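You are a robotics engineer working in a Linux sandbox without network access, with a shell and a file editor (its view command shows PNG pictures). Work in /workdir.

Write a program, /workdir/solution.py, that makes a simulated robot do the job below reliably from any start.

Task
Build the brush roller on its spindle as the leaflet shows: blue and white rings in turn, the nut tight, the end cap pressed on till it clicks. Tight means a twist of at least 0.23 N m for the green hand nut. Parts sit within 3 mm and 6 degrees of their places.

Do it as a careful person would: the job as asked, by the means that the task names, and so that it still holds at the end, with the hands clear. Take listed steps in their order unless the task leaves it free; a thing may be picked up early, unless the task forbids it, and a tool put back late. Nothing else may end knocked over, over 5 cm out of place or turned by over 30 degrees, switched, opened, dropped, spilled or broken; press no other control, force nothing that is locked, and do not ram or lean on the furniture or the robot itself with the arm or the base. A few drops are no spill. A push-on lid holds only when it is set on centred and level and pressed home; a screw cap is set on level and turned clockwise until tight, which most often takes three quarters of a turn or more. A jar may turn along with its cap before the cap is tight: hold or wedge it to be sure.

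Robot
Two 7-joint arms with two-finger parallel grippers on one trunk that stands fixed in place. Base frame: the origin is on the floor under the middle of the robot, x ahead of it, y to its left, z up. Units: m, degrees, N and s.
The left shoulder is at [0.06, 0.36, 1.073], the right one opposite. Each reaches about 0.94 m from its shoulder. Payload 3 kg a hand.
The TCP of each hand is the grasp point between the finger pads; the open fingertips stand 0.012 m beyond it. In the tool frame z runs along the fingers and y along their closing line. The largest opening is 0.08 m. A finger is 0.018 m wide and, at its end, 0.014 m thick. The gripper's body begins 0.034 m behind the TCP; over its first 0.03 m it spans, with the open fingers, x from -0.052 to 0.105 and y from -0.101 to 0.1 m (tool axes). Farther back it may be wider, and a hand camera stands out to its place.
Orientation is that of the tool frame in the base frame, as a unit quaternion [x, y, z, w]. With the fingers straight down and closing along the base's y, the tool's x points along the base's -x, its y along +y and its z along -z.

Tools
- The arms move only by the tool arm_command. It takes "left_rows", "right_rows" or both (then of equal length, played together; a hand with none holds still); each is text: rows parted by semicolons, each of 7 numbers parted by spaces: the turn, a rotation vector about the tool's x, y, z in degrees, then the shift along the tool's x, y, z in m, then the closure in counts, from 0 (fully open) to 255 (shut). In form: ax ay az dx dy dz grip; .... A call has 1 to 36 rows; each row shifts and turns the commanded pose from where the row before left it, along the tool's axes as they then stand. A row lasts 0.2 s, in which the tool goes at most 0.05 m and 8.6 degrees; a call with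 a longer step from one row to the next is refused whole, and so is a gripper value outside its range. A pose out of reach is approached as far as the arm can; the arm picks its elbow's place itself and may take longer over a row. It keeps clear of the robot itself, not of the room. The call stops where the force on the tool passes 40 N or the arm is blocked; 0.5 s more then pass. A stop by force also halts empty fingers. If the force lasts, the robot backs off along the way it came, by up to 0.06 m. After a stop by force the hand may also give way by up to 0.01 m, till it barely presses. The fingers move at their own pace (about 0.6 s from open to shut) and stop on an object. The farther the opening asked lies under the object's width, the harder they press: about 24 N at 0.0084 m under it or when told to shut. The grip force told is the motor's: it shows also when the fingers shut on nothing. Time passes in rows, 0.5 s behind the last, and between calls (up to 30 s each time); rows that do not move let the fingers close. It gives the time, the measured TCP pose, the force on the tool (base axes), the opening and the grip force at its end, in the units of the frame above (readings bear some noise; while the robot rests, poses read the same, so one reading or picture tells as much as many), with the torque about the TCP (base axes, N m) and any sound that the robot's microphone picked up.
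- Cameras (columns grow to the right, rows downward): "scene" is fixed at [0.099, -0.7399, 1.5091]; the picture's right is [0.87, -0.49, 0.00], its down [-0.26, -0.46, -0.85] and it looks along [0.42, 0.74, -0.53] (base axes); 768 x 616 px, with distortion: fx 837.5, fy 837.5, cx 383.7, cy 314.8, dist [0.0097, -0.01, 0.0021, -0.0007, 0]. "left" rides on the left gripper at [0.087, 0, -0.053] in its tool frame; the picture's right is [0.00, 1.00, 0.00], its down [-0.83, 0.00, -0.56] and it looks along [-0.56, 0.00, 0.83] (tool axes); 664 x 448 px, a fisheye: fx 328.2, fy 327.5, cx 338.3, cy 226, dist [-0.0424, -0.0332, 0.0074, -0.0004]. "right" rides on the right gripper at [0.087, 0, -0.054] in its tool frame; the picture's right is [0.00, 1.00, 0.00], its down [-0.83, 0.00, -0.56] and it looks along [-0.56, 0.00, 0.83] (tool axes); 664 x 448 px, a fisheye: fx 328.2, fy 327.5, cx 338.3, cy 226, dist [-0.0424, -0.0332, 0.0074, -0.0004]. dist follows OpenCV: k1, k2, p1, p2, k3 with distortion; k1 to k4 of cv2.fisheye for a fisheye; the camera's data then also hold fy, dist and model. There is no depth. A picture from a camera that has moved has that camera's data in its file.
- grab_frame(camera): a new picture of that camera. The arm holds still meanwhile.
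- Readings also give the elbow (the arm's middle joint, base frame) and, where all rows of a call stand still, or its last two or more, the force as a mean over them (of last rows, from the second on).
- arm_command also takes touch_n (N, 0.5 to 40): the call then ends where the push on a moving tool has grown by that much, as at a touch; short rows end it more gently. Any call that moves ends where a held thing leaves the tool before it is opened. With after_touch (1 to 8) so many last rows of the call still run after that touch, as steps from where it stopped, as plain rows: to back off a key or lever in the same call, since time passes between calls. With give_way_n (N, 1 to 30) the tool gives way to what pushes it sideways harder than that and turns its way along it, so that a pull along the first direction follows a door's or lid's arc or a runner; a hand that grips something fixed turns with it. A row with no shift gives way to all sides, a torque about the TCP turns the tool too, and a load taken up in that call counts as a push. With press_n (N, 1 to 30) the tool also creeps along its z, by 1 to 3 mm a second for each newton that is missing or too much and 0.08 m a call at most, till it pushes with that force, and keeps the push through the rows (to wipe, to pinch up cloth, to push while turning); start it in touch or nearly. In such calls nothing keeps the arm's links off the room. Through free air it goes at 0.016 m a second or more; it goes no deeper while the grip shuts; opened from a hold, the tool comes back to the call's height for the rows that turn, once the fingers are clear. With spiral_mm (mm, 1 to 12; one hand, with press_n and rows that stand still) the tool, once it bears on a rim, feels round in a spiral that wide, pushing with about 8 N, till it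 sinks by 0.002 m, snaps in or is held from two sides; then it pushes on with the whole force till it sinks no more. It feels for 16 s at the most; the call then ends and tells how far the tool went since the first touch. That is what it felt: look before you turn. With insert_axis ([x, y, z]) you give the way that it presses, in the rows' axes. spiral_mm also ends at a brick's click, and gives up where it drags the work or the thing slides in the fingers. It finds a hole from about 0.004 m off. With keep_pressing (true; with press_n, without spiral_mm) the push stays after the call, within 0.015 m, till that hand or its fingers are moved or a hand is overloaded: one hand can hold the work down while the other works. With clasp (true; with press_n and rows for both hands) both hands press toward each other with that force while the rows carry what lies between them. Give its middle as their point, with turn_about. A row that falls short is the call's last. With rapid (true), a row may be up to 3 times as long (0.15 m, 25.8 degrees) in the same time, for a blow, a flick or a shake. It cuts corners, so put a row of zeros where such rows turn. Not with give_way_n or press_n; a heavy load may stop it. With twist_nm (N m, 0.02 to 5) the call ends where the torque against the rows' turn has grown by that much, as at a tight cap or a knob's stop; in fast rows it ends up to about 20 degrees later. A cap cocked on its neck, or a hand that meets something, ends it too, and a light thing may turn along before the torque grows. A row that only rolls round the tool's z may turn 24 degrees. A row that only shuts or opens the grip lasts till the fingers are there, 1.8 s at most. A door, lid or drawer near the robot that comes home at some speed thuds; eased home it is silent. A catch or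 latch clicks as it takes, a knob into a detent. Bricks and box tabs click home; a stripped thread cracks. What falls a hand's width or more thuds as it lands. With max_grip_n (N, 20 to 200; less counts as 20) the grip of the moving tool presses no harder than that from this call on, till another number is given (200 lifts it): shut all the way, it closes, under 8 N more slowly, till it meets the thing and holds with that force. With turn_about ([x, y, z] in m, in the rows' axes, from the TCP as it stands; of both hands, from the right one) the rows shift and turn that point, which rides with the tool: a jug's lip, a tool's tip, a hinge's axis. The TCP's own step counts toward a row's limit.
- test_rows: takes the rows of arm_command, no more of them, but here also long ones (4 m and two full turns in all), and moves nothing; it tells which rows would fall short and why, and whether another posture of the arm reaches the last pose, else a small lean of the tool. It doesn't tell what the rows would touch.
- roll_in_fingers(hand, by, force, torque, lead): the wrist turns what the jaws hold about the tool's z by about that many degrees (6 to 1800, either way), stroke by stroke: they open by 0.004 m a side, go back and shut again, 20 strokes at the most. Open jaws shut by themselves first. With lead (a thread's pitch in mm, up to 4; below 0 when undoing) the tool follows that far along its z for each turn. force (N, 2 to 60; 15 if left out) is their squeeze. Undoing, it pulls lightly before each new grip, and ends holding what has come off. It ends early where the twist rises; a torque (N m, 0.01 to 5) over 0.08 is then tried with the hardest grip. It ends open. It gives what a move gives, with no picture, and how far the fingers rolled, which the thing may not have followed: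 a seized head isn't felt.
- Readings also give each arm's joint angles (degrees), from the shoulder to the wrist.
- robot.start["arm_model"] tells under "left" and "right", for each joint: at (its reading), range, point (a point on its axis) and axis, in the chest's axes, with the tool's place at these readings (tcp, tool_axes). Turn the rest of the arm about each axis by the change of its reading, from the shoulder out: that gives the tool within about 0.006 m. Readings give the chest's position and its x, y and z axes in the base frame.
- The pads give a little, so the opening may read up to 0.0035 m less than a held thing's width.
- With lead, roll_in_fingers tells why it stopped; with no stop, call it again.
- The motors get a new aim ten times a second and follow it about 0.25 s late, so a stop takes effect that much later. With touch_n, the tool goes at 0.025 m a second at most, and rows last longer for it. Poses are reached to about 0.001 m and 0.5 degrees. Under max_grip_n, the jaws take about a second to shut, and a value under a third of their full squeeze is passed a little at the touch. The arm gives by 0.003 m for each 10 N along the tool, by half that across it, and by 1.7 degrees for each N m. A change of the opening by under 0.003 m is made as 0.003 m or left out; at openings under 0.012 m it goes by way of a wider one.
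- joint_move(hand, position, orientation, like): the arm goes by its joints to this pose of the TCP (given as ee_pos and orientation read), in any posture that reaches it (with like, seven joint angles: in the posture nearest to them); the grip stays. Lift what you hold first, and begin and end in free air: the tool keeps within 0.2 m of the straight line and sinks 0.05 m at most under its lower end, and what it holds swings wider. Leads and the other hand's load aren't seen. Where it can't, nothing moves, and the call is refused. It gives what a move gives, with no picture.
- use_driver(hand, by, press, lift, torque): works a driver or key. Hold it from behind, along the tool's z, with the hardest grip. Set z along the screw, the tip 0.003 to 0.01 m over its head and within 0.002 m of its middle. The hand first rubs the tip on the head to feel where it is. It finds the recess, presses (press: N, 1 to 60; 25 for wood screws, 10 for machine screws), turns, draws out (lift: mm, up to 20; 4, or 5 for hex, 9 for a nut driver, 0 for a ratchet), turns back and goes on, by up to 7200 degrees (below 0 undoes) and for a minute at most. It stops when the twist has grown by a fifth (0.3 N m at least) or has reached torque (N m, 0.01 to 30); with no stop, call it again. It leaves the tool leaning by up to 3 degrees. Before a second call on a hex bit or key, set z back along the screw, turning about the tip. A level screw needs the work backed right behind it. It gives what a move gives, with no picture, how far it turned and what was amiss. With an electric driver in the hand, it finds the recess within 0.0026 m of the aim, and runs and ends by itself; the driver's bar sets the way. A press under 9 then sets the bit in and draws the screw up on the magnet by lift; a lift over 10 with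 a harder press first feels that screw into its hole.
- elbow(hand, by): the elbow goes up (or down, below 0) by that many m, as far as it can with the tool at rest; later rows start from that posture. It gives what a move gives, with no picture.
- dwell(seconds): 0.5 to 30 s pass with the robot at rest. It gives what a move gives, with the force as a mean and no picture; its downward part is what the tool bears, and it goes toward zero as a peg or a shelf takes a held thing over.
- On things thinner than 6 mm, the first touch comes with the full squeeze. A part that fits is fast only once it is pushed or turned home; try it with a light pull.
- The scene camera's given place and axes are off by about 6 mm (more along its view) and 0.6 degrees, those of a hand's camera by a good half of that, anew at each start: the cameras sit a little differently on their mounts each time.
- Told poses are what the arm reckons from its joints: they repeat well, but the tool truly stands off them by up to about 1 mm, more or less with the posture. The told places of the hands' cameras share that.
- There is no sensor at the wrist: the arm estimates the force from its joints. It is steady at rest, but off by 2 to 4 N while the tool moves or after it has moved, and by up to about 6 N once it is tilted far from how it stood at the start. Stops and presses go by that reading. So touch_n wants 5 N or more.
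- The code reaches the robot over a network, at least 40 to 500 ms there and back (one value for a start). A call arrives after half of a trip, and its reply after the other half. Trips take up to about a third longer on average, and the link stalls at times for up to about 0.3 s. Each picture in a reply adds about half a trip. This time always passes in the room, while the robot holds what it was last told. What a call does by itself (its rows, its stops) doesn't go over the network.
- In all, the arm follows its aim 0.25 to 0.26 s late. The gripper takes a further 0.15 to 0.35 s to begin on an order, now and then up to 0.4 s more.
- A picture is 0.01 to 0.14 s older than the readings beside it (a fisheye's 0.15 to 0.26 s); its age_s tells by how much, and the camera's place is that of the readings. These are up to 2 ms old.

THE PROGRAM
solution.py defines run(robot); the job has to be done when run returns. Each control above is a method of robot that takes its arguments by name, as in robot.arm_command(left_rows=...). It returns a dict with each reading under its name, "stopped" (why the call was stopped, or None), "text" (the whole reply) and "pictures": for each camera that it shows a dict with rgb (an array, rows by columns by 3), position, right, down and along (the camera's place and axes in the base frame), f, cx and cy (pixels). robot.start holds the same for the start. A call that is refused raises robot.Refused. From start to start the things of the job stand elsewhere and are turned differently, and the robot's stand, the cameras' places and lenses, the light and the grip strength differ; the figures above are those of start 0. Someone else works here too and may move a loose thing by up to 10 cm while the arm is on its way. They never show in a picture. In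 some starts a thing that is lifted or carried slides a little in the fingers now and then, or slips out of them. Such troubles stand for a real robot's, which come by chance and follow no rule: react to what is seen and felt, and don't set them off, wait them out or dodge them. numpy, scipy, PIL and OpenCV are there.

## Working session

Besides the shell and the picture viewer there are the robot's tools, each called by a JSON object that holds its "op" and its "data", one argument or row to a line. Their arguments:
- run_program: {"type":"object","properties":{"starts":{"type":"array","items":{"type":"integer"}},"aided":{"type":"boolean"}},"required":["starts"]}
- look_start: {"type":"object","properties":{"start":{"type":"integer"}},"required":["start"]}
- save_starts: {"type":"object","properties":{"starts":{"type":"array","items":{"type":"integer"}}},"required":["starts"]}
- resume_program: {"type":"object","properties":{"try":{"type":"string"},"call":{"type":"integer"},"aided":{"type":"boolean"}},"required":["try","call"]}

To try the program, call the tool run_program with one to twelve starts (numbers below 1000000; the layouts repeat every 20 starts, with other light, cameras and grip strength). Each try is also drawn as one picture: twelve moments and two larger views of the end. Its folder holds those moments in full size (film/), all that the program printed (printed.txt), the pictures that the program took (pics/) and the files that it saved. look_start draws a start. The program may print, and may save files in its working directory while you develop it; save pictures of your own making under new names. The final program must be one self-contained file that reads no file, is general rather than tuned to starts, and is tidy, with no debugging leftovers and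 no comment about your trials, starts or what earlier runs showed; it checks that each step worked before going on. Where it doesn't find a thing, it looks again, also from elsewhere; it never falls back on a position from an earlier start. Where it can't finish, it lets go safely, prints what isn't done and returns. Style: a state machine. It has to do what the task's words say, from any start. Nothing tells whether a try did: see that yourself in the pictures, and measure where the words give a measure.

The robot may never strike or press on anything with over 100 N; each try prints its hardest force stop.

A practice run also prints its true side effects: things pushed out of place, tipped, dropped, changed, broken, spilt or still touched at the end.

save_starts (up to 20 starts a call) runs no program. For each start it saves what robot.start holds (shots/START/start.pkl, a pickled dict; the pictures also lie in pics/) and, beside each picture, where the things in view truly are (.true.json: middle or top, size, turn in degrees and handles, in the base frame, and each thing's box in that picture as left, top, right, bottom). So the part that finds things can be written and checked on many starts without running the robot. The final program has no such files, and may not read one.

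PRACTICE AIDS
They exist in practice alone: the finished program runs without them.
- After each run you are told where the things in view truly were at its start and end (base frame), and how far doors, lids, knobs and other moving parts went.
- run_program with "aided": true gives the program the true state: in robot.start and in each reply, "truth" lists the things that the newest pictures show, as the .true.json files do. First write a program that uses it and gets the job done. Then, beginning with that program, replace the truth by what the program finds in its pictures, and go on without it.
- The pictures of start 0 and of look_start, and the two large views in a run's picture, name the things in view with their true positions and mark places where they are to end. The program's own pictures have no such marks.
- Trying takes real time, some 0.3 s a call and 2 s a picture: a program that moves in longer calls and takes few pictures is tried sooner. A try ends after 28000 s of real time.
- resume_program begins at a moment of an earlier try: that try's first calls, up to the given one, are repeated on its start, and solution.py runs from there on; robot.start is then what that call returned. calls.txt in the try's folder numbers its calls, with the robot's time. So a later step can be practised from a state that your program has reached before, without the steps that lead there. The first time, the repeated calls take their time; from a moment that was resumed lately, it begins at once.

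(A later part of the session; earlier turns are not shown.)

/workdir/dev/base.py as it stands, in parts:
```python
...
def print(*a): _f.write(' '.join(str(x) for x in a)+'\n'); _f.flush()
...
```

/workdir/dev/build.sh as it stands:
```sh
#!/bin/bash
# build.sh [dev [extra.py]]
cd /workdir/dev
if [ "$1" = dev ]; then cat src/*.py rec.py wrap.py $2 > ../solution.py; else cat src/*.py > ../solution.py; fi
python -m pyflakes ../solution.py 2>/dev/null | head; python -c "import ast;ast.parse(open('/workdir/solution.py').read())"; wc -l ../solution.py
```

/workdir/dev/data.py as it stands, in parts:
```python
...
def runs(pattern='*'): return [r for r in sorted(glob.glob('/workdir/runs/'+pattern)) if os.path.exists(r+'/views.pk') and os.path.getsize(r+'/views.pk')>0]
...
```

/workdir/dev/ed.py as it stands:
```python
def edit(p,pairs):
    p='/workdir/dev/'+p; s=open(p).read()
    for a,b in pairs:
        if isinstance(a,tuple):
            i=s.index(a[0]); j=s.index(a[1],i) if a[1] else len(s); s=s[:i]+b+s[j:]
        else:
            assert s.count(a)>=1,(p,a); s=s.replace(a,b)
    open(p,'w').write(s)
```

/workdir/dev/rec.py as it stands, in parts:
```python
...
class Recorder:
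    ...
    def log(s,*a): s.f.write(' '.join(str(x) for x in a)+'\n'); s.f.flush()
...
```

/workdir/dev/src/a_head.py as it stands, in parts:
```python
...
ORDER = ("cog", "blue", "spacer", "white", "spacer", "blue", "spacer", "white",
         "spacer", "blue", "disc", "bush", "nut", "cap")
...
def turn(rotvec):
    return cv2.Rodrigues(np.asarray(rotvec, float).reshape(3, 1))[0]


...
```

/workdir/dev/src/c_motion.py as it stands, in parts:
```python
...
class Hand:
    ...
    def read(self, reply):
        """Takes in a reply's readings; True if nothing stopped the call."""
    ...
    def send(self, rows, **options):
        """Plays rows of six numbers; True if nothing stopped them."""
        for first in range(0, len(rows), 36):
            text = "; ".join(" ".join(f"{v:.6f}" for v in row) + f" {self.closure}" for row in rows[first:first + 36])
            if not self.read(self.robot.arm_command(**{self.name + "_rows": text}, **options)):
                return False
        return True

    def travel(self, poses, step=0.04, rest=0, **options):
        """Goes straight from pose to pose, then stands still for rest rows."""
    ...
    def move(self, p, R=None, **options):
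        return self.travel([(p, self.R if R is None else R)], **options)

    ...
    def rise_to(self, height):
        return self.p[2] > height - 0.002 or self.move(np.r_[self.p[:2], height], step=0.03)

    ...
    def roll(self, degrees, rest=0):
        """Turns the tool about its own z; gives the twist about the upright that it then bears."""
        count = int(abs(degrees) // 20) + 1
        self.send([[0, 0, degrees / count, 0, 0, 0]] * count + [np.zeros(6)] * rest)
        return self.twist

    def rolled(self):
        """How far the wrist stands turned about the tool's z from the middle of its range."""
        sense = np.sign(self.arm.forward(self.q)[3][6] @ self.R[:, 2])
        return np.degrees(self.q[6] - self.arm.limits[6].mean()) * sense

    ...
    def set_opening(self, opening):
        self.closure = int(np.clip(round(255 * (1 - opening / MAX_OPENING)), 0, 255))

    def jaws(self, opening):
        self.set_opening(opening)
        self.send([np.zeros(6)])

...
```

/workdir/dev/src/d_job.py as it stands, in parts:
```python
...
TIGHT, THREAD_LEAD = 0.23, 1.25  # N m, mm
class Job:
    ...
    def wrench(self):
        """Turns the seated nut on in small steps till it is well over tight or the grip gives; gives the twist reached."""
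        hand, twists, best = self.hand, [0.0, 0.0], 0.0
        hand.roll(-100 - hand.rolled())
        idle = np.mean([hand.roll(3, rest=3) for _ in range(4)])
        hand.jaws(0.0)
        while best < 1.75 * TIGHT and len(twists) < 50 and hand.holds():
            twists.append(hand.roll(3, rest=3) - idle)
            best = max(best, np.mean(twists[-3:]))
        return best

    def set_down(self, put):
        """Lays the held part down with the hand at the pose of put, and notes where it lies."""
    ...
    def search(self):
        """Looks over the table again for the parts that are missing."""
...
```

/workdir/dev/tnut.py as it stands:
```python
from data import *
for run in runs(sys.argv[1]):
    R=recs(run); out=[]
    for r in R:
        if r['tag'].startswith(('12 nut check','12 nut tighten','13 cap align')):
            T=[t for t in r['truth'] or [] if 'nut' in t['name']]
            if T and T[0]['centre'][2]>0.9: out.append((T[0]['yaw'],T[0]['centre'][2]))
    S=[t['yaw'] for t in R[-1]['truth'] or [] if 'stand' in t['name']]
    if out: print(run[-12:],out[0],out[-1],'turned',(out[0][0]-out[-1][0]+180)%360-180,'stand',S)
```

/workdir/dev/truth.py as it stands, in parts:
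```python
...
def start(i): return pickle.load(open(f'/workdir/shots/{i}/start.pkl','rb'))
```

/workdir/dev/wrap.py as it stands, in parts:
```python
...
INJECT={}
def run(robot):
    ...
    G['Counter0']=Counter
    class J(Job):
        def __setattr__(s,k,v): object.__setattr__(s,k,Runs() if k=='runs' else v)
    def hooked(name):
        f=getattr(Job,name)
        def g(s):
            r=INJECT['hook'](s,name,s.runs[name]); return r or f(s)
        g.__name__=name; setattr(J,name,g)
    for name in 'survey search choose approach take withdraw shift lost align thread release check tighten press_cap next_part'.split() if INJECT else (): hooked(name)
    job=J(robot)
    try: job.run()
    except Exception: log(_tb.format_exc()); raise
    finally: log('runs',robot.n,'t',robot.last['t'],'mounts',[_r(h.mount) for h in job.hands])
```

{"op": "run_program", "data": {
  "starts": [117,100,101,102,103,104],
  "aided": true
}}

```text
start 117: the program ran to its end; ended at 811 s after 460 calls; force stops 0; side effects: none; picture: runs/016_start117/film.png
truly, at the start (base frame, m): yellow drive cog middle [0.555, 0.179, 0.756], turned -155.0 degrees; stiff blue brush ring middle [0.642, 0.334, 0.758], turned -26.0 degrees; orange spacer middle [0.713, 0.316, 0.756], turned 70.0 degrees; soft white brush ring middle [0.584, 0.076, 0.758], turned -171.0 degrees; orange spacer middle [0.724, 0.385, 0.756], turned -96.0 degrees; stiff blue brush ring middle [0.803, 0.156, 0.758], turned -94.0 degrees; orange spacer middle [0.789, -0.151, 0.756], turned -169.0 degrees; soft white brush ring middle [0.628, -0.147, 0.758], turned 2.0 degrees; orange spacer middle [0.732, -0.194, 0.756], turned -42.0 degrees; stiff blue brush ring middle [0.801, 0.307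, 0.758], turned 95.0 degrees; black guard disc middle [0.674, -0.047, 0.754], turned -91.0 degrees; brass bush middle [0.739, 0.26, 0.756], turned -58.0 degrees; green hand nut middle [0.706, -0.115, 0.757], turned -1.0 degrees; red end cap middle [0.793, 0.039, 0.757], turned 136.0 degrees; spindle stand middle [0.69, 0.085, 0.861], turned -90.0 degrees; scrubber roller kit board middle [0.69, 0.085, 0.745], turned -90.0 degrees
truly, at the end (base frame, m): yellow drive cog middle [0.69, 0.084, 0.792], turned -151.0 degrees; stiff blue brush ring middle [0.69, 0.085, 0.917], turned -32.0 degrees; orange spacer middle [0.69, 0.085, 0.847], turned 48.0 degrees; soft white brush ring middle [0.691, 0.085, 0.889], turned -31.0 degrees; orange spacer middle [0.691, 0.085, 0.903], turned -117.0 degrees; stiff blue brush ring middle [0.69, 0.084, 0.806], turned -91.0 degrees; orange spacer middle [0.691, 0.084, 0.875], turned -29.0 degrees; soft white brush ring middle [0.69, 0.085, 0.834], turned 148.0 degrees; orange spacer middle [0.69, 0.085, 0.82], turned 137.0 degrees; stiff blue brush ring middle [0.69, 0.085, 0.861], turned 89.0 degrees; black guard disc middle [0.691, 0.085, 0.929], turned 29.0 degrees; brass bush middle [0.69, 0.085, 0.943], turned -75.0 degrees; green hand nut middle [0.69, 0.085, 0.956], turned 107.0 degrees; red end cap middle [0.69, 0.085, 0.972], turned 155.0 degrees
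Step 1: the yellow drive cog is on.
Step 2: the blue brush ring is on.
Step 3: the orange spacer is on.
Step 4: the white brush ring is on.
Step 5: the orange spacer is on.
Step 6: the blue brush ring is on.
Step 7: the orange spacer is on.
Step 8: the white brush ring is on.
Step 9: the orange spacer is on.
Step 10: the blue brush ring is on.
Step 11: the black guard disc is on.
The brass bush slipped from the fingers.
Step 12: the brass bush is on.
Step 13: the green hand nut is on.
Step 14: the red end cap is on.
The brush roller is built.

start 100: the program ran to its end; ended at 884 s after 495 calls; force stops 0; side effects: none; picture: runs/016_start100/film.png
truly, at the start (base frame, m): yellow drive cog middle [0.801, 0.379, 0.756], turned 88.0 degrees; stiff blue brush ring middle [0.569, 0.275, 0.758], turned -74.0 degrees; orange spacer middle [0.734, 0.416, 0.756], turned -76.0 degrees; soft white brush ring middle [0.584, 0.07, 0.758], turned -168.0 degrees; orange spacer middle [0.524, 0.378, 0.746], turned -8.0 degrees; stiff blue brush ring middle [0.69, 0.26, 0.758], turned -90.0 degrees; orange spacer middle [0.807, 0.085, 0.756], turned -121.0 degrees; soft white brush ring middle [0.581, -0.098, 0.758], turned -22.0 degrees; orange spacer middle [0.784, -0.053, 0.756], turned 80.0 degrees; stiff blue brush ring middle [0.606, 0.378, 0.758], turned -23.0 degrees; black guard disc middle [0.717, -0.057, 0.754], turned 115.0 degrees; brass bush middle [0.825, 0.258, 0.756], turned -131.0 degrees; green hand nut middle [0.775, 0.01, 0.757], turned -90.0 degrees; red end cap middle [0.699, -0.136, 0.757], turned 104.0 degrees
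truly, at the end (base frame, m): yellow drive cog middle [0.69, 0.135, 0.792], turned 89.0 degrees; stiff blue brush ring middle [0.69, 0.135, 0.917], turned -91.0 degrees; orange spacer middle [0.691, 0.135, 0.875], turned -95.0 degrees; soft white brush ring middle [0.69, 0.135, 0.889], turned -150.0 degrees; orange spacer middle [0.69, 0.134, 0.903], turned -30.0 degrees; stiff blue brush ring middle [0.69, 0.135, 0.806], turned -91.0 degrees; orange spacer middle [0.69, 0.134, 0.82], turned -142.0 degrees; soft white brush ring middle [0.69, 0.134, 0.834], turned 150.0 degrees; orange spacer middle [0.69, 0.135, 0.847], turned 100.0 degrees; stiff blue brush ring middle [0.69, 0.135, 0.861], turned -29.0 degrees; black guard disc middle [0.69, 0.135, 0.929], turned -92.0 degrees; brass bush middle [0.69, 0.135, 0.943], turned 168.0 degrees; green hand nut middle [0.69, 0.135, 0.956], turned 131.0 degrees; red end cap middle [0.69, 0.135, 0.973], turned -96.0 degrees
Step 1: the yellow drive cog is on.
Step 2: the blue brush ring is on.
Step 3: the orange spacer is on.
Step 4: the white brush ring is on.
Step 5: the orange spacer is on.
Step 6: the blue brush ring is on.
Step 7: the orange spacer is on.
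Step 8: the white brush ring is on.
Step 9: the orange spacer is on.
The blue brush ring slipped from the fingers.
Step 10: the blue brush ring is on.
Step 11: the black guard disc is on.
Step 12: the brass bush is on.
Step 13: the green hand nut is on.
Step 14: the red end cap is on.
The brush roller is built.

start 101: the program ran to its end; ended at 839 s after 430 calls; force stops 0; side effects: none; picture: runs/016_start101/film.png
truly, at the start (base frame, m): yellow drive cog middle [0.466, 0.154, 0.746], turned -175.0 degrees; stiff blue brush ring middle [0.628, 0.368, 0.757], turned -80.0 degrees; orange spacer middle [0.697, 0.372, 0.753], turned 149.0 degrees; soft white brush ring middle [0.552, -0.09, 0.758], turned -90.0 degrees; orange spacer middle [0.467, 0.331, 0.746], turned 145.0 degrees; stiff blue brush ring middle [0.668, 0.139, 0.758], turned -174.0 degrees; orange spacer middle [0.752, -0.148, 0.756], turned -99.0 degrees; soft white brush ring middle [0.552, -0.175, 0.758], turned -90.0 degrees; orange spacer middle [0.7, -0.165, 0.756], turned -25.0 degrees; stiff blue brush ring middle [0.654, 0.259, 0.758], turned 77.0 degrees; black guard disc middle [0.599, -0.253, 0.754], turned 73.0 degrees; brass bush middle [0.527, 0.14, 0.756], turned 60.0 degrees; green hand nut middle [0.653, -0.075, 0.757], turned -80.0 degrees; red end cap middle [0.766, -0.009, 0.757], turned 104.0 degrees; spindle stand middle [0.64, 0.035, 0.861], turned -90.0 degrees; scrubber roller kit board middle [0.64, 0.035, 0.745], turned -90.0 degrees
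truly, at the end (base frame, m): yellow drive cog middle [0.64, 0.036, 0.792], turned 149.0 degrees; stiff blue brush ring middle [0.64, 0.036, 0.806], turned -151.0 degrees; orange spacer middle [0.64, 0.035, 0.82], turned 43.0 degrees; soft white brush ring middle [0.64, 0.035, 0.889], turned -90.0 degrees; orange spacer middle [0.64, 0.035, 0.847], turned 124.0 degrees; stiff blue brush ring middle [0.64, 0.035, 0.861], turned -150.0 degrees; orange spacer middle [0.639, 0.035, 0.903], turned -79.0 degrees; soft white brush ring middle [0.64, 0.036, 0.834], turned -90.0 degrees; orange spacer middle [0.64, 0.035, 0.875], turned -6.0 degrees; stiff blue brush ring middle [0.64, 0.035, 0.917], turned 30.0 degrees; black guard disc middle [0.64, 0.035, 0.929], turned 89.0 degrees; brass bush middle [0.641, 0.035, 0.943], turned 60.0 degrees; green hand nut middle [0.64, 0.035, 0.956], turned -128.0 degrees; red end cap middle [0.64, 0.035, 0.972], turned 123.0 degrees
Step 1: the yellow drive cog is on.
Step 2: the blue brush ring is on.
Step 3: the orange spacer is on.
Step 4: the white brush ring is on.
Step 5: the orange spacer is on.
Step 6: the blue brush ring is on.
Step 7: the orange spacer is on.
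Step 8: the white brush ring is on.
Step 9: the orange spacer is on.
Step 10: the blue brush ring is on.
Step 11: the black guard disc is on.
Step 12: the brass bush is on.
Step 13: the green hand nut is on.
Step 14: the red end cap is on.
The brush roller is built.

start 102: the program ran to its end; ended at 779 s after 441 calls; force stops 0; side effects: none; picture: runs/016_start102/film.png
truly, at the start (base frame, m): yellow drive cog middle [0.516, 0.346, 0.746], turned -25.0 degrees; stiff blue brush ring middle [0.696, 0.345, 0.758], turned -139.0 degrees; orange spacer middle [0.593, 0.454, 0.756], turned -32.0 degrees; soft white brush ring middle [0.602, 0.01, 0.758], turned -90.0 degrees; orange spacer middle [0.528, 0.251, 0.746], turned -36.0 degrees; stiff blue brush ring middle [0.693, 0.246, 0.758], turned 93.0 degrees; orange spacer middle [0.664, -0.102, 0.756], turned -48.0 degrees; soft white brush ring middle [0.787, -0.085, 0.758], turned -15.0 degrees; orange spacer middle [0.779, -0.153, 0.756], turned -55.0 degrees; stiff blue brush ring middle [0.82, 0.321, 0.758], turned 77.0 degrees; black guard disc middle [0.703, 0.017, 0.754], turned -108.0 degrees; brass bush middle [0.775, 0.384, 0.756], turned -73.0 degrees; green hand nut middle [0.591, -0.051, 0.757], turned -174.0 degrees; red end cap middle [0.805, 0.049, 0.757], turned 88.0 degrees; spindle stand middle [0.69, 0.135, 0.861], turned -90.0 degrees; scrubber roller kit board middle [0.69, 0.135, 0.745], turned -90.0 degrees
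truly, at the end (base frame, m): yellow drive cog middle [0.69, 0.135, 0.792], turned -30.0 degrees; stiff blue brush ring middle [0.69, 0.135, 0.917], turned -148.0 degrees; orange spacer middle [0.69, 0.135, 0.903], turned -51.0 degrees; soft white brush ring middle [0.689, 0.135, 0.889], turned 90.0 degrees; orange spacer middle [0.69, 0.136, 0.875], turned -56.0 degrees; stiff blue brush ring middle [0.69, 0.135, 0.806], turned 88.0 degrees; orange spacer middle [0.689, 0.135, 0.847], turned 110.0 degrees; soft white brush ring middle [0.69, 0.135, 0.834], turned -150.0 degrees; orange spacer middle [0.69, 0.135, 0.82], turned 64.0 degrees; stiff blue brush ring middle [0.69, 0.135, 0.861], turned 30.0 degrees; black guard disc middle [0.69, 0.135, 0.929], turned 30.0 degrees; brass bush middle [0.69, 0.135, 0.943], turned -94.0 degrees; green hand nut middle [0.69, 0.135, 0.956], turned -68.0 degrees; red end cap middle [0.69, 0.135, 0.972], turned 68.0 degrees
Step 1: the yellow drive cog is on.
Step 2: the blue brush ring is on.
Step 3: the orange spacer is on.
Step 4: the white brush ring is on.
Step 5: the orange spacer is on.
Step 6: the blue brush ring is on.
Step 7: the orange spacer is on.
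Step 8: the white brush ring is on.
Step 9: the orange spacer is on.
Step 10: the blue brush ring is on.
Step 11: the black guard disc is on.
Step 12: the brass bush is on.
Step 13: the green hand nut is on.
Step 14: the red end cap is on.
The brush roller is built.

start 103: the program ran to its end; ended at 992 s after 458 calls; force stops 0; side effects: none; picture: runs/016_start103/film.png
truly, at the start (base frame, m): yellow drive cog middle [0.751, 0.167, 0.756], turned 93.0 degrees; stiff blue brush ring middle [0.619, 0.426, 0.755], turned 89.0 degrees; orange spacer middle [0.472, 0.391, 0.746], turned -74.0 degrees; soft white brush ring middle [0.577, -0.203, 0.758], turned 79.0 degrees; orange spacer middle [0.495, 0.148, 0.754], turned 3.0 degrees; stiff blue brush ring middle [0.595, 0.202, 0.758], turned -15.0 degrees; orange spacer middle [0.673, -0.206, 0.756], turned -135.0 degrees; soft white brush ring middle [0.551, -0.039, 0.758], turned 31.0 degrees; orange spacer middle [0.665, -0.043, 0.756], turned -21.0 degrees; stiff blue brush ring middle [0.47, 0.3, 0.748], turned -83.0 degrees; black guard disc middle [0.719, -0.113, 0.754], turned -19.0 degrees; brass bush middle [0.526, 0.368, 0.756], turned -115.0 degrees; green hand nut middle [0.742, 0.025, 0.757], turned -157.0 degrees; red end cap middle [0.732, -0.198, 0.757], turned -33.0 degrees; spindle stand middle [0.64, 0.085, 0.861], turned -90.0 degrees; scrubber roller kit board middle [0.64, 0.085, 0.745], turned -90.0 degrees
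truly, at the end (base frame, m): yellow drive cog middle [0.641, 0.084, 0.792], turned 89.0 degrees; stiff blue brush ring middle [0.64, 0.084, 0.806], turned 149.0 degrees; orange spacer middle [0.641, 0.084, 0.903], turned -95.0 degrees; soft white brush ring middle [0.641, 0.085, 0.889], turned 89.0 degrees; orange spacer middle [0.641, 0.085, 0.82], turned 3.0 degrees; stiff blue brush ring middle [0.64, 0.085, 0.861], turned -24.0 degrees; orange spacer middle [0.64, 0.084, 0.875], turned -95.0 degrees; soft white brush ring middle [0.64, 0.085, 0.834], turned 29.0 degrees; orange spacer middle [0.641, 0.085, 0.847], turned -43.0 degrees; stiff blue brush ring middle [0.64, 0.085, 0.917], turned -91.0 degrees; black guard disc middle [0.641, 0.084, 0.929], turned -31.0 degrees; brass bush middle [0.64, 0.085, 0.943], turned 88.0 degrees; green hand nut middle [0.64, 0.085, 0.956], turned -170.0 degrees; red end cap middle [0.64, 0.085, 0.972], turned 46.0 degrees
Step 1: the yellow drive cog is on.
Step 2: the blue brush ring is on.
Step 3: the orange spacer is on.
Step 4: the white brush ring is on.
Step 5: the orange spacer is on.
Step 6: the blue brush ring is on.
Step 7: the orange spacer is on.
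Step 8: the white brush ring is on.
Step 9: the orange spacer is on.
Step 10: the blue brush ring is on.
Step 11: the black guard disc is on.
The brass bush slipped from the fingers.
Step 12: the brass bush is on.
Step 13: the green hand nut is on.
Step 14: the red end cap is on.
The brush roller is built.

start 104: the program ran to its end; ended at 930 s after 481 calls; force stops 0; side effects: none; picture: runs/016_start104/film.png
truly, at the start (base frame, m): yellow drive cog middle [0.537, 0.3, 0.753], turned -157.0 degrees; stiff blue brush ring middle [0.777, 0.343, 0.758], turned 143.0 degrees; orange spacer middle [0.616, 0.453, 0.756], turned -104.0 degrees; soft white brush ring middle [0.602, -0.085, 0.758], turned 55.0 degrees; orange spacer middle [0.759, 0.421, 0.756], turned -51.0 degrees; stiff blue brush ring middle [0.694, 0.33, 0.758], turned 96.0 degrees; orange spacer middle [0.602, -0.155, 0.756], turned -90.0 degrees; soft white brush ring middle [0.754, -0.117, 0.758], turned -101.0 degrees; orange spacer middle [0.67, -0.155, 0.756], turned -90.0 degrees; stiff blue brush ring middle [0.538, 0.392, 0.755], turned -19.0 degrees; black guard disc middle [0.694, -0.017, 0.754], turned 25.0 degrees; brass bush middle [0.822, 0.235, 0.756], turned 25.0 degrees; green hand nut middle [0.769, -0.022, 0.757], turned 2.0 degrees; red end cap middle [0.677, -0.105, 0.757], turned -161.0 degrees; spindle stand middle [0.69, 0.135, 0.861], turned -90.0 degrees; scrubber roller kit board middle [0.69, 0.135, 0.745], turned -90.0 degrees
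truly, at the end (base frame, m): yellow drive cog middle [0.69, 0.135, 0.792], turned -150.0 degrees; stiff blue brush ring middle [0.691, 0.135, 0.917], turned 150.0 degrees; orange spacer middle [0.69, 0.136, 0.903], turned -122.0 degrees; soft white brush ring middle [0.69, 0.135, 0.889], turned -150.0 degrees; orange spacer middle [0.69, 0.135, 0.875], turned -50.0 degrees; stiff blue brush ring middle [0.69, 0.136, 0.861], turned 90.0 degrees; orange spacer middle [0.69, 0.135, 0.82], turned 16.0 degrees; soft white brush ring middle [0.691, 0.135, 0.834], turned 91.0 degrees; orange spacer middle [0.69, 0.136, 0.847], turned 50.0 degrees; stiff blue brush ring middle [0.691, 0.135, 0.806], turned -30.0 degrees; black guard disc middle [0.691, 0.135, 0.929], turned -150.0 degrees; brass bush middle [0.69, 0.135, 0.943], turned 37.0 degrees; green hand nut middle [0.69, 0.135, 0.956], turned 49.0 degrees; red end cap middle [0.69, 0.135, 0.972], turned -23.0 degrees
Step 1: the yellow drive cog is on.
Step 2: the blue brush ring is on.
Step 3: the orange spacer is on.
Step 4: the white brush ring is on.
Step 5: the orange spacer is on.
Step 6: the blue brush ring is on.
Step 7: the orange spacer is on.
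Step 8: the white brush ring is on.
Step 9: the orange spacer is on.
Step 10: the blue brush ring is on.
Step 11: the black guard disc is on.
The brass bush slipped from the fingers.
The brass bush slipped from the fingers.
Step 12: the brass bush is on.
Step 13: the green hand nut is on.
Step 14: the red end cap is on.
The brush roller is built.
```

```bash
cd /workdir/dev; python sumlog.py '016*' | cut -c1-400 | grep -v "   min" ; python tnut.py '016*'
```

```text
## 016_start100 runs 495 t 883.8 mounts [[-0.1, -2.6, -4.7, 2.9, 0.3, 8.1], [-1.6, 2.0, -3.2, -0.5, -3.2, -6.5]]
   7 white A (slid [-0.4, -0.3, 2.6]) B
   9 blue choose approach take withdraw [#267 LEFT 0.8916] lost check (find_on_spindle none) (find_on_spindle none) (find_on_spindle none) A B
   12 nut A [#367 #367 joint_move REFUSED it found no way there; nothing moved ] thread [#378 touch 0.9879] [#379 sank 0.9728] release check tighten [#397 torque 0.9597] release check
   13 cap A B press_cap [#488 touch 0.9931] [snap] check
## 016_start101 runs 430 t 838.8 mounts [[-0.3, -0.2, 2.4, 3.1, 6.6, 3.7], [-3.5, 0.0, -4.3, 2.0, -6.1, -0.2]]
   3 white A thread [#126 touch 0.9498] [#127 sank 0.9375] release check
   10 disc A thread [#306 touch 0.9487] [#307 sank 0.9377] release check
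   12 nut A B tighten [#376 torque 0.959] release check
   13 cap A B press_cap [#423 touch 0.9923] [snap] check
## 016_start102 runs 441 t 778.6 mounts [[2.3, 0.7, 3.2, 5.1, -1.7, 1.1], [-2.7, 4.0, -5.3, -10.9, -6.4, -5.3]]
   3 white A [#119 #119 joint_move REFUSED it found no way there; nothing moved ] B
   10 disc choose approach (still_there none) withdraw A B
   12 nut A B tighten [#386 torque 0.9615] release check
   13 cap A B press_cap [#434 touch 0.993] [snap] check
## 016_start103 runs 458 t 992.0 mounts [[0.6, 1.5, -6.4, 2.8, -3.2, 6.8], [-0.2, 2.4, 0.2, 3.2, -0.1, 0.3]]
   0 cog A thread [#51 touch 0.9518] [#52 sank 0.9383] release check
   5 blue A thread [#179 touch 0.9506] [#180 sank 0.9386] release check
   9 blue A thread [#282 touch 0.9515] [#283 sank 0.9385] release check
   11 bush choose approach take withdraw [#326 LEFT 0.883] lost check (find_on_spindle none) (find_on_spindle none) (find_on_spindle none) A B
   12 nut A thread [#382 touch 0.9723] release check tighten [#399 torque 0.9593] release check
   13 cap A B press_cap [#451 touch 0.9931] [snap] check
## 016_start104 runs 481 t 929.7 mounts [[-2.4, 1.0, -0.9, 5.1, 2.2, -1.4], [2.2, 0.4, -4.6, -0.6, 1.6, -3.8]]
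   0 cog A thread [#49 touch 0.9508] release check
   2 spacer A (slid [-0.8, 0.5, 6.3]) B
   3 white A (slid [-1.4, -0.2, 2.7]) B
   8 spacer A thread [#254 touch 0.9489] [#255 sank 0.9381] release check
   9 blue choose approach (still_there none) withdraw A B
   11 bush choose approach take withdraw [#331 LEFT 1.0219] lost check (find_on_spindle none) (find_on_spindle none) (find_on_spindle none) choose approach take withdraw [#352 LEFT 0.9797] lost check (find_on_spindle none) (find_on_spindle none) (find_on_spindle none) A thread [#382 touch 0.9857] [#383 sank 0.9506] release check
   12 nut A B tighten [#427 torque 0.9617] release check
   13 cap A B press_cap [#474 touch 0.9927] [snap] check
## 016_start117 runs 460 t 811.1 mounts [[1.2, -1.2, -4.1, 3.9, 1.4, -1.8], [0.2, -0.8, 10.7, -6.6, -10.3, -4.0]]
   11 bush choose approach take withdraw [#322 LEFT 0.9108] lost check (find_on_spindle none) (find_on_spindle none) (find_on_spindle none) A B
   12 nut A B tighten [#395 torque 0.9595] release check
   13 cap A B press_cap [#453 touch 0.993] [snap] check
016_start100 (165.0, 0.964) (131.0, 0.956) turned 34.0 stand [-90.0]
016_start101 (-100.0, 0.964) (-128.0, 0.956) turned 28.0 stand [-90.0]
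016_start102 (-34.0, 0.964) (-68.0, 0.956) turned 34.0 stand [-90.0]
016_start103 (-136.0, 0.964) (-170.0, 0.956) turned 34.0 stand [-91.0]
016_start104 (81.0, 0.964) (49.0, 0.956) turned 32.0 stand [-90.0]
016_start117 (147.0, 0.964) (107.0, 0.956) turned 40.0 stand [-91.0]
```

```bash
cd /workdir/dev && cat > tw.py <<'EOF'
import sys,glob,re,numpy as np
for run in sorted(sum([glob.glob('/workdir/runs/'+a) for a in sys.argv[1:]],[])):
    L=open(run+'/log.txt').read(); m=re.search(r'nut tighten 1\n(.*?)=====',L,re.S)
    if not m: continue
    ls=m.group(1).split('\n'); i=max(j for j,l in enumerate(ls) if 'roll' in l)
    z=[float(re.search(r'Mz=([-\d.]+)',l).group(1)) for l in ls[i+1:] if 'Mz' in l]; g=max(float(re.search(r' g=([-\d.]+)',l).group(1)) for l in ls[i+1:] if 'Mz' in l)
    idle=np.mean(z[1:5]); print(run[-8:],f'g={g:.0f}','idle',[round(100*(v-idle)) for v in z[1:5]],' '.join(f'{100*(v-idle):.0f}' for v in z[6:]))
EOF
python tw.py '01[56]*'; grep -h -B3 "left the tool" ../runs/01[256]*/log.txt | grep -v "====" | cut -c1-140 | grep -v touch_n | head -30
```

```text
start107 g=24 idle [-4, 0, 0, 3] 23 28 35 31 34 48 45
start109 g=33 idle [2, 5, -3, -3] 3 19 16 29 35 35 33 31 37 -3 34 26 18 26 20 19 15 -1 20 60 47
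start111 g=37 idle [1, 4, -7, 2] 17 18 11 21 24 39 50 54
start117 g=36 idle [-1, 2, -2, 0] 21 18 17 13 40 37 40 49
_start66 g=26 idle [-6, 5, -2, 2] -2 30 18 38 42 38 20 25 36 22 30 26 14 5 12 44 30 18 22 20 11 16 18 5 -6 38 55 50
_start69 g=40 idle [11, 2, -5, -6] 24 34 32 12 20 -6 14 34 40 40 50
start100 g=24 idle [7, 2, 6, -15] 12 21 11 40 38 12 22 10 16 20 -1 6 11 -10 35 31 8 19 23 4 7 -5 3 -14 22 55 20 19 35 19 12 2 -5 -7 18 25 30 20 1 13 20 24 -16 -14 3 14 32 19
start101 g=38 idle [7, 0, -5, -1] 11 16 6 46 36 50
start102 g=41 idle [1, -4, -1, 3] 29 17 35 52 35
start103 g=26 idle [-3, -3, 2, 5] 38 38 30 31 25 16 2 26 27 46 49
start104 g=44 idle [19, 6, -13, -11] 28 25 43 70
start117 g=38 idle [-1, 4, -5, 2] 31 37 33 29 44 46 29 40 17 23 15 13 7 8 38 56 47
#270 438s l  p=[0.7635, 0.2273, 0.7624] e=[-10.1, 0.2, -0.0] F=[0.8, -1.3, 0.3] Mz=-0.1 w=0.0545 g=39.2  
#271 440s l  p=[0.7624, 0.2268, 1.0577] e=[-10.1, -0.1, -0.1] F=[1.7, -1.0, -0.4] Mz=-0.25 w=0.0 g=28.0 STOP  the held thing left the tool [
--
#291 474s l  p=[0.7597, 0.2276, 0.7645] e=[-10.0, -0.4, -0.2] F=[0.3, -0.6, 0.3] Mz=-0.09 w=0.055 g=39.2  
#292 476s l  p=[0.7607, 0.2282, 0.978] e=[-10.0, 0.1, -0.2] F=[-0.4, -1.5, 0.6] Mz=-0.21 w=0.0 g=0.1 STOP  the held thing left the tool ['he
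--
#390 629s r  p=[0.7528, -0.0881, 0.763] e=[0.0, 0.2, 0.0] F=[-1.6, 1.6, 0.4] Mz=-0.03 w=0.035 g=38.8  
#391 631s r  p=[0.7522, -0.088, 0.9432] e=[0.0, -0.3, 0.0] F=[-0.6, 1.2, -0.4] Mz=-0.18 w=0.0 g=29.4 STOP  the held thing left the tool ['he
--
#457 901s r  p=[0.7862, -0.1308, 0.7575] e=[180.0, 30.0, 0.0] F=[-0.2, 2.9, -0.5] Mz=-0.1 w=0.0158 g=39.0  
#458 903s r  p=[0.7851, -0.1324, 1.0617] e=[179.9, 29.8, -0.0] F=[-0.8, 2.1, -0.9] Mz=-0.11 w=0.0 g=30.3 STOP  the held thing left the tool 
--
#332 508s l  p=[0.74, 0.26, 0.7651] e=[-10.1, 0.0, 0.0] F=[1.1, -0.2, 0.4] Mz=0.11 w=0.0226 g=36.8  
#333 509s l  p=[0.7397, 0.261, 0.8497] e=[-10.1, -0.1, 0.0] F=[1.6, -1.8, -1.2] Mz=0.02 w=0.0 g=28.2 STOP  the held thing left the tool 
--
#322 529s l  p=[0.6936, 0.1897, 0.7623] e=[-20.0, 0.2, 0.1] F=[-0.1, 0.7, 1.4] Mz=-0.15 w=0.023 g=38.8  
#323 531s l  p=[0.6925, 0.1891, 0.9079] e=[-19.9, -0.5, -0.1] F=[1.8, 0.4, 1.0] Mz=-0.18 w=0.0 g=30.4 STOP  the held thing left the tool 
--
#266 392s l  p=[0.5698, 0.2747, 0.7626] e=[-10.0, 0.1, -0.2] F=[0.1, -0.8, -1.8] Mz=0.14 w=0.0552 g=22.6  
#267 394s l  p=[0.5682, 0.2752, 0.8916] e=[-9.9, -0.3, 0.3] F=[-0.3, 0.1, -0.7] Mz=0.21 w=0.0 g=8.0 STOP  the held thing left the tool 
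--
#325 595s l  p=[0.5254, 0.3676, 0.7662] e=[-0.1, -0.0, -0.3] F=[0.4, -1.0, -2.4] Mz=0.05 w=0.0231 g=25.9  
#326 597s l  p=[0.5255, 0.3682, 0.883] e=[0.0, 0.0, 0.2] F=[0.4, -0.1, -1.4] Mz=-0.05 w=0.0 g=20.1 STOP  the held thing left the tool 
--
#330 529s l  p=[0.823, 0.236, 0.7644] e=[40.2, 10.3, 0.1] F=[-0.9, -1.5, -0.2] Mz=-0.27 w=0.0226 g=44.5  
#331 532s l  p=[0.792, 0.2407, 1.0219] e=[39.7, 9.8, -0.0] F=[0.7, 1.0, -0.4] Mz=-0.12 w=0.0 g=34.1 STOP  the held thing left the tool ['hea
--
#351 563s l  p=[0.8007, 0.2405, 0.7661] e=[49.9, 9.8, -0.1] F=[0.7, -0.7, 1.3] Mz=-0.02 w=0.0228 g=44.0  
#352 565s l  p=[0.8014, 0.2402, 0.9797] e=[50.0, 9.8, -0.2] F=[-1.4, -0.9, 0.1] Mz=-0.1 w=0.0 g=34.2 STOP  the held thing left the tool ['he
--
```

```bash
cd /workdir/dev && python - <<'EOF'
from ed import edit
edit('src/d_job.py',[
("hand, twists, best = self.hand, [0.0, 0.0], 0.0","hand, twists, best = self.hand, [0.0] * 3, 0.0"),
("for _ in range(4)])\n        hand.jaws(0.0)","for _ in range(6)])\n        hand.jaws(0.0)"),
("best < 1.75 * TIGHT","best < 1.8 * TIGHT"),
("np.mean(twists[-3:])","np.mean(twists[-4:])"),
("hand.roll(-100 - hand.rolled())","hand.roll(-105 - hand.rolled())"),
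])
edit('wrap.py',[("press_cap next_part'","press_cap next_part finish'")])
EOF
cat > inj2.py <<'EOF'

def _hook(job,state,n,S={'done':set()}):
    if 'rng' not in S: S['rng']=np.random.default_rng(int(abs(job.robot.start['left_ee_pos'][0])*1e4)+int(abs(job.robot.start['right_ee_pos'][1])*1e4))
    rng=S['rng']; hand=job.hand
    if state=='withdraw' and job.held and job.grasp.put_lean is None and job.step not in S['done']:
        S['done'].add(job.step); way=job.grasp.way
        hand.travel(way.looks[::-1]); u=rng.uniform(0.1,1.4); tilt=np.zeros(3)
        hand.move(hand.p+(way.hover[0]-hand.p)*min(u,1))
        if u>0.9:
            tilt=np.array([rng.uniform(-20,20),rng.uniform(-30,30),0]); hand.move(hand.p,hand.R@turn(np.radians(tilt)))
        job.robot.log('   INJECT drop',hand.p.round(3),tilt.round())
        hand.set_opening(hand.width+0.006); hand.send([[0,0,0,0,0,-0.01]]*3); hand.rise_to(job.room.safe_height)
        return job.lost
    if state=='finish' and job.step<13:
        job.robot.log('   INJECT skip NONE')
        if job.held: job.set_down(job.grasp)
        S['skip']=ORDER[job.step]
        if job.step>=10: job.step=13
        else: job.step+=1
        job.failed_grasps=[]; job.runs=Counter(); job.runs['search']+=1
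        return job.choose
INJECT['hook']=_hook
EOF
./build.sh dev inj2.py
```

```text
1883 ../solution.py
```

{"op": "run_program", "data": {
  "starts": [105,108,110,112],
  "aided": true
}}

```text
start 105: the program ran to its end; ended at 1669 s after 974 calls; force stops 0; side effects: br disc0 on the floor; picture: runs/017_start105/film.png
truly, at the start (base frame, m): yellow drive cog middle [0.763, 0.174, 0.756], turned -27.0 degrees; stiff blue brush ring middle [0.47, 0.152, 0.748], turned -119.0 degrees; orange spacer middle [0.745, 0.32, 0.756], turned -81.0 degrees; soft white brush ring middle [0.552, -0.04, 0.758], turned -90.0 degrees; orange spacer middle [0.66, 0.195, 0.756], turned 60.0 degrees; stiff blue brush ring middle [0.558, 0.203, 0.758], turned -104.0 degrees; orange spacer middle [0.538, -0.197, 0.756], turned -32.0 degrees; soft white brush ring middle [0.552, -0.125, 0.758], turned -90.0 degrees; orange spacer middle [0.772, -0.078, 0.756], turned -88.0 degrees; stiff blue brush ring middle [0.669, 0.304, 0.758], turned -117.0 degrees; black guard disc middle [0.65, -0.12, 0.754], turned -178.0 degrees; brass bush middle [0.753, 0.262, 0.756], turned -123.0 degrees; green hand nut middle [0.74, -0.003, 0.757], turned -75.0 degrees; red end cap middle [0.544, 0.073, 0.757], turned 179.0 degrees; spindle stand middle [0.64, 0.085, 0.861], turned -90.0 degrees; scrubber roller kit board middle [0.64, 0.085, 0.745], turned -90.0 degrees
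truly, at the end (base frame, m): yellow drive cog middle [0.64, 0.085, 0.792], turned -31.0 degrees; stiff blue brush ring middle [0.529, 0.155, 0.008], turned 171.0 degrees; orange spacer middle [0.641, 0.084, 0.847], turned -82.0 degrees; soft white brush ring middle [0.641, 0.084, 0.889], turned -91.0 degrees; orange spacer middle [0.641, 0.084, 0.82], turned 8.0 degrees; stiff blue brush ring middle [0.641, 0.084, 0.861], turned -91.0 degrees; orange spacer middle [0.641, 0.085, 0.903], turned -13.0 degrees; soft white brush ring middle [0.641, 0.085, 0.834], turned -91.0 degrees; orange spacer middle [0.641, 0.084, 0.875], turned -70.0 degrees; stiff blue brush ring middle [0.641, 0.085, 0.806], turned -150.0 degrees; black guard disc middle [0.64, 0.084, 0.914], turned -151.0 degrees; brass bush middle [0.641, 0.084, 0.943], turned -127.0 degrees; green hand nut middle [0.641, 0.084, 0.956], turned -90.0 degrees; red end cap middle [0.641, 0.084, 0.972], turned 178.0 degrees
The yellow drive cog slipped from the fingers.
Step 1: the yellow drive cog is on.
The blue brush ring slipped from the fingers.
Step 2: the blue brush ring is on.
The orange spacer slipped from the fingers.
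Step 3: the orange spacer is on.
The white brush ring slipped from the fingers.
Step 4: the white brush ring is on.
The orange spacer slipped from the fingers.
Step 5: the orange spacer is on.
The blue brush ring slipped from the fingers.
Step 6: the blue brush ring is on.
The orange spacer slipped from the fingers.
Step 7: the orange spacer is on.
The white brush ring slipped from the fingers.
Step 8: the white brush ring is on.
The orange spacer slipped from the fingers.
Step 9: the orange spacer is on.
Giving up after repeated attempts to search.
The black guard disc slipped from the fingers.
Step 11: the black guard disc is on.
The brass bush slipped from the fingers.
The brass bush slipped from the fingers.
Step 12: the brass bush is on.
The green hand nut slipped from the fingers.
Step 13: the green hand nut is on.
The red end cap slipped from the fingers.
Step 14: the red end cap is on.
The brush roller is built.

start 108: the program ran to its end; ended at 1372 s after 843 calls; force stops 0; side effects: none; picture: runs/017_start108/film.png
truly, at the start (base frame, m): yellow drive cog middle [0.604, 0.153, 0.756], turned 29.0 degrees; stiff blue brush ring middle [0.468, 0.103, 0.748], turned 92.0 degrees; orange spacer middle [0.576, 0.351, 0.756], turned -99.0 degrees; soft white brush ring middle [0.552, -0.09, 0.758], turned -90.0 degrees; orange spacer middle [0.709, 0.218, 0.756], turned -156.0 degrees; stiff blue brush ring middle [0.466, 0.239, 0.748], turned -121.0 degrees; orange spacer middle [0.758, -0.032, 0.756], turned -170.0 degrees; soft white brush ring middle [0.556, -0.227, 0.758], turned -103.0 degrees; orange spacer middle [0.65, -0.238, 0.756], turned -63.0 degrees; stiff blue brush ring middle [0.593, 0.239, 0.758], turned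 -124.0 degrees; black guard disc middle [0.64, -0.09, 0.754], turned -90.0 degrees; brass bush middle [0.776, 0.238, 0.756], turned 43.0 degrees; green hand nut middle [0.768, -0.101, 0.757], turned 150.0 degrees; red end cap middle [0.649, -0.151, 0.757], turned -100.0 degrees; spindle stand middle [0.64, 0.035, 0.861], turned -90.0 degrees; scrubber roller kit board middle [0.64, 0.035, 0.745], turned -90.0 degrees
truly, at the end (base frame, m): yellow drive cog middle [0.641, 0.034, 0.792], turned 29.0 degrees; stiff blue brush ring middle [0.64, 0.035, 0.917], turned 89.0 degrees; orange spacer middle [0.64, 0.035, 0.903], turned -120.0 degrees; soft white brush ring middle [0.64, 0.035, 0.834], turned -91.0 degrees; orange spacer middle [0.641, 0.035, 0.847], turned -177.0 degrees; stiff blue brush ring middle [0.64, 0.035, 0.806], turned -151.0 degrees; orange spacer middle [0.64, 0.034, 0.82], turned -153.0 degrees; soft white brush ring middle [0.641, 0.035, 0.889], turned -91.0 degrees; orange spacer middle [0.641, 0.035, 0.875], turned -43.0 degrees; stiff blue brush ring middle [0.64, 0.035, 0.861], turned -151.0 degrees; black guard disc middle [0.641, 0.035, 0.929], turned -89.0 degrees; brass bush middle [0.64, 0.035, 0.943], turned 22.0 degrees; green hand nut middle [0.64, 0.035, 0.956], turned 130.0 degrees; red end cap middle [0.64, 0.035, 0.972], turned -44.0 degrees
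The yellow drive cog slipped from the fingers.
Step 1: the yellow drive cog is on.
The blue brush ring slipped from the fingers.
Step 2: the blue brush ring is on.
The orange spacer slipped from the fingers.
Step 3: the orange spacer is on.
The white brush ring slipped from the fingers.
Step 4: the white brush ring is on.
The orange spacer slipped from the fingers.
Step 5: the orange spacer is on.
The blue brush ring slipped from the fingers.
Step 6: the blue brush ring is on.
The orange spacer slipped from the fingers.
Step 7: the orange spacer is on.
The white brush ring slipped from the fingers.
Step 8: the white brush ring is on.
The orange spacer slipped from the fingers.
Step 9: the orange spacer is on.
The blue brush ring slipped from the fingers.
Step 10: the blue brush ring is on.
The black guard disc slipped from the fingers.
Step 11: the black guard disc is on.
The brass bush slipped from the fingers.
Step 12: the brass bush is on.
The green hand nut slipped from the fingers.
Step 13: the green hand nut is on.
The red end cap slipped from the fingers.
Step 14: the red end cap is on.
The brush roller is built.

start 110: the program ran to its end; ended at 1486 s after 910 calls; force stops 0; side effects: none; picture: runs/017_start110/film.png
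truly, at the start (base frame, m): yellow drive cog middle [0.625, 0.294, 0.756], turned 18.0 degrees; stiff blue brush ring middle [0.568, 0.144, 0.748], turned 102.0 degrees; orange spacer middle [0.607, 0.221, 0.756], turned 76.0 degrees; soft white brush ring middle [0.633, -0.118, 0.758], turned 5.0 degrees; orange spacer middle [0.792, 0.294, 0.756], turned 124.0 degrees; stiff blue brush ring middle [0.792, 0.137, 0.758], turned -133.0 degrees; orange spacer middle [0.738, -0.197, 0.756], turned 79.0 degrees; soft white brush ring middle [0.643, -0.305, 0.758], turned 162.0 degrees; orange spacer middle [0.812, -0.239, 0.756], turned 137.0 degrees; stiff blue brush ring middle [0.683, 0.195, 0.758], turned 18.0 degrees; black guard disc middle [0.812, -0.166, 0.754], turned 178.0 degrees; brass bush middle [0.719, 0.325, 0.751], turned -122.0 degrees; green hand nut middle [0.743, -0.301, 0.757], turned -28.0 degrees; red end cap middle [0.877, -0.225, 0.757], turned 145.0 degrees; spindle stand middle [0.74, -0.015, 0.861], turned -90.0 degrees; scrubber roller kit board middle [0.74, -0.015, 0.745], turned -90.0 degrees
truly, at the end (base frame, m): yellow drive cog middle [0.741, -0.016, 0.792], turned -151.0 degrees; stiff blue brush ring middle [0.741, -0.016, 0.806], turned -91.0 degrees; orange spacer middle [0.74, -0.016, 0.875], turned -82.0 degrees; soft white brush ring middle [0.74, -0.016, 0.889], turned 148.0 degrees; orange spacer middle [0.741, -0.016, 0.847], turned -99.0 degrees; stiff blue brush ring middle [0.741, -0.016, 0.917], turned 29.0 degrees; orange spacer middle [0.741, -0.016, 0.903], turned 98.0 degrees; soft white brush ring middle [0.741, -0.015, 0.834], turned -31.0 degrees; orange spacer middle [0.74, -0.015, 0.82], turned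 116.0 degrees; stiff blue brush ring middle [0.74, -0.015, 0.861], turned -151.0 degrees; black guard disc middle [0.74, -0.016, 0.929], turned -30.0 degrees; brass bush middle [0.741, -0.015, 0.943], turned 153.0 degrees; green hand nut middle [0.74, -0.015, 0.956], turned -14.0 degrees; red end cap middle [0.74, -0.015, 0.972], turned 132.0 degrees
The yellow drive cog slipped from the fingers.
Step 1: the yellow drive cog is on.
The blue brush ring slipped from the fingers.
Step 2: the blue brush ring is on.
The orange spacer slipped from the fingers.
Step 3: the orange spacer is on.
The white brush ring slipped from the fingers.
Step 4: the white brush ring is on.
The orange spacer slipped from the fingers.
Step 5: the orange spacer is on.
The blue brush ring slipped from the fingers.
Step 6: the blue brush ring is on.
The orange spacer slipped from the fingers.
Step 7: the orange spacer is on.
The white brush ring slipped from the fingers.
Step 8: the white brush ring is on.
The orange spacer slipped from the fingers.
Step 9: the orange spacer is on.
The blue brush ring slipped from the fingers.
Step 10: the blue brush ring is on.
The black guard disc slipped from the fingers.
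Step 11: the black guard disc is on.
The brass bush slipped from the fingers.
Step 12: the brass bush is on.
The green hand nut slipped from the fingers.
Step 13: the green hand nut is on.
The red end cap slipped from the fingers.
Step 14: the red end cap is on.
The brush roller is built.

start 112: the program ran to its end; ended at 1590 s after 897 calls; force stops 0; side effects: none; picture: runs/017_start112/film.png
truly, at the start (base frame, m): yellow drive cog middle [0.658, 0.086, 0.756], turned 163.0 degrees; stiff blue brush ring middle [0.48, 0.148, 0.754], turned -163.0 degrees; orange spacer middle [0.57, 0.206, 0.756], turned 77.0 degrees; soft white brush ring middle [0.585, -0.182, 0.758], turned 119.0 degrees; orange spacer middle [0.625, 0.27, 0.754], turned -8.0 degrees; stiff blue brush ring middle [0.764, 0.024, 0.758], turned 102.0 degrees; orange spacer middle [0.756, -0.323, 0.756], turned 174.0 degrees; soft white brush ring middle [0.552, -0.275, 0.758], turned -90.0 degrees; orange spacer middle [0.624, -0.34, 0.756], turned 11.0 degrees; stiff blue brush ring middle [0.722, 0.189, 0.758], turned -121.0 degrees; black guard disc middle [0.683, -0.253, 0.754], turned -87.0 degrees; brass bush middle [0.474, 0.026, 0.746], turned 174.0 degrees; green hand nut middle [0.722, -0.162, 0.757], turned 170.0 degrees; red end cap middle [0.773, -0.258, 0.757], turned -80.0 degrees; spindle stand middle [0.64, -0.065, 0.861], turned -90.0 degrees; scrubber roller kit board middle [0.64, -0.065, 0.745], turned -90.0 degrees
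truly, at the end (base frame, m): yellow drive cog middle [0.639, -0.063, 0.792], turned 149.0 degrees; stiff blue brush ring middle [0.179, 0.032, 0.054], turned -134.0 degrees; orange spacer middle [0.64, -0.063, 0.847], turned 55.0 degrees; soft white brush ring middle [0.639, -0.064, 0.834], turned 148.0 degrees; orange spacer middle [0.639, -0.063, 0.875], turned -172.0 degrees; stiff blue brush ring middle [0.639, -0.064, 0.806], turned 89.0 degrees; orange spacer middle [0.64, -0.064, 0.82], turned 153.0 degrees; soft white brush ring middle [0.639, -0.064, 0.889], turned -91.0 degrees; orange spacer middle [0.64, -0.064, 0.903], turned 29.0 degrees; stiff blue brush ring middle [0.639, -0.064, 0.861], turned -91.0 degrees; black guard disc middle [0.64, -0.064, 0.914], turned -91.0 degrees; brass bush middle [0.64, -0.063, 0.943], turned 143.0 degrees; green hand nut middle [0.639, -0.064, 0.956], turned 150.0 degrees; red end cap middle [0.639, -0.064, 0.972], turned -63.0 degrees
The yellow drive cog slipped from the fingers.
Step 1: the yellow drive cog is on.
The blue brush ring slipped from the fingers.
Step 2: the blue brush ring is on.
The orange spacer slipped from the fingers.
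Step 3: the orange spacer is on.
The white brush ring slipped from the fingers.
Step 4: the white brush ring is on.
The orange spacer slipped from the fingers.
Step 5: the orange spacer is on.
The blue brush ring slipped from the fingers.
Step 6: the blue brush ring is on.
The orange spacer slipped from the fingers.
Step 7: the orange spacer is on.
The white brush ring slipped from the fingers.
Step 8: the white brush ring is on.
The orange spacer slipped from the fingers.
Step 9: the orange spacer is on.
Giving up after repeated attempts to search.
The black guard disc slipped from the fingers.
Step 11: the black guard disc is on.
The brass bush slipped from the fingers.
Step 12: the brass bush is on.
The green hand nut slipped from the fingers.
Step 13: the green hand nut is on.
The red end cap slipped from the fingers.
Step 14: the red end cap is on.
The brush roller is built.
```

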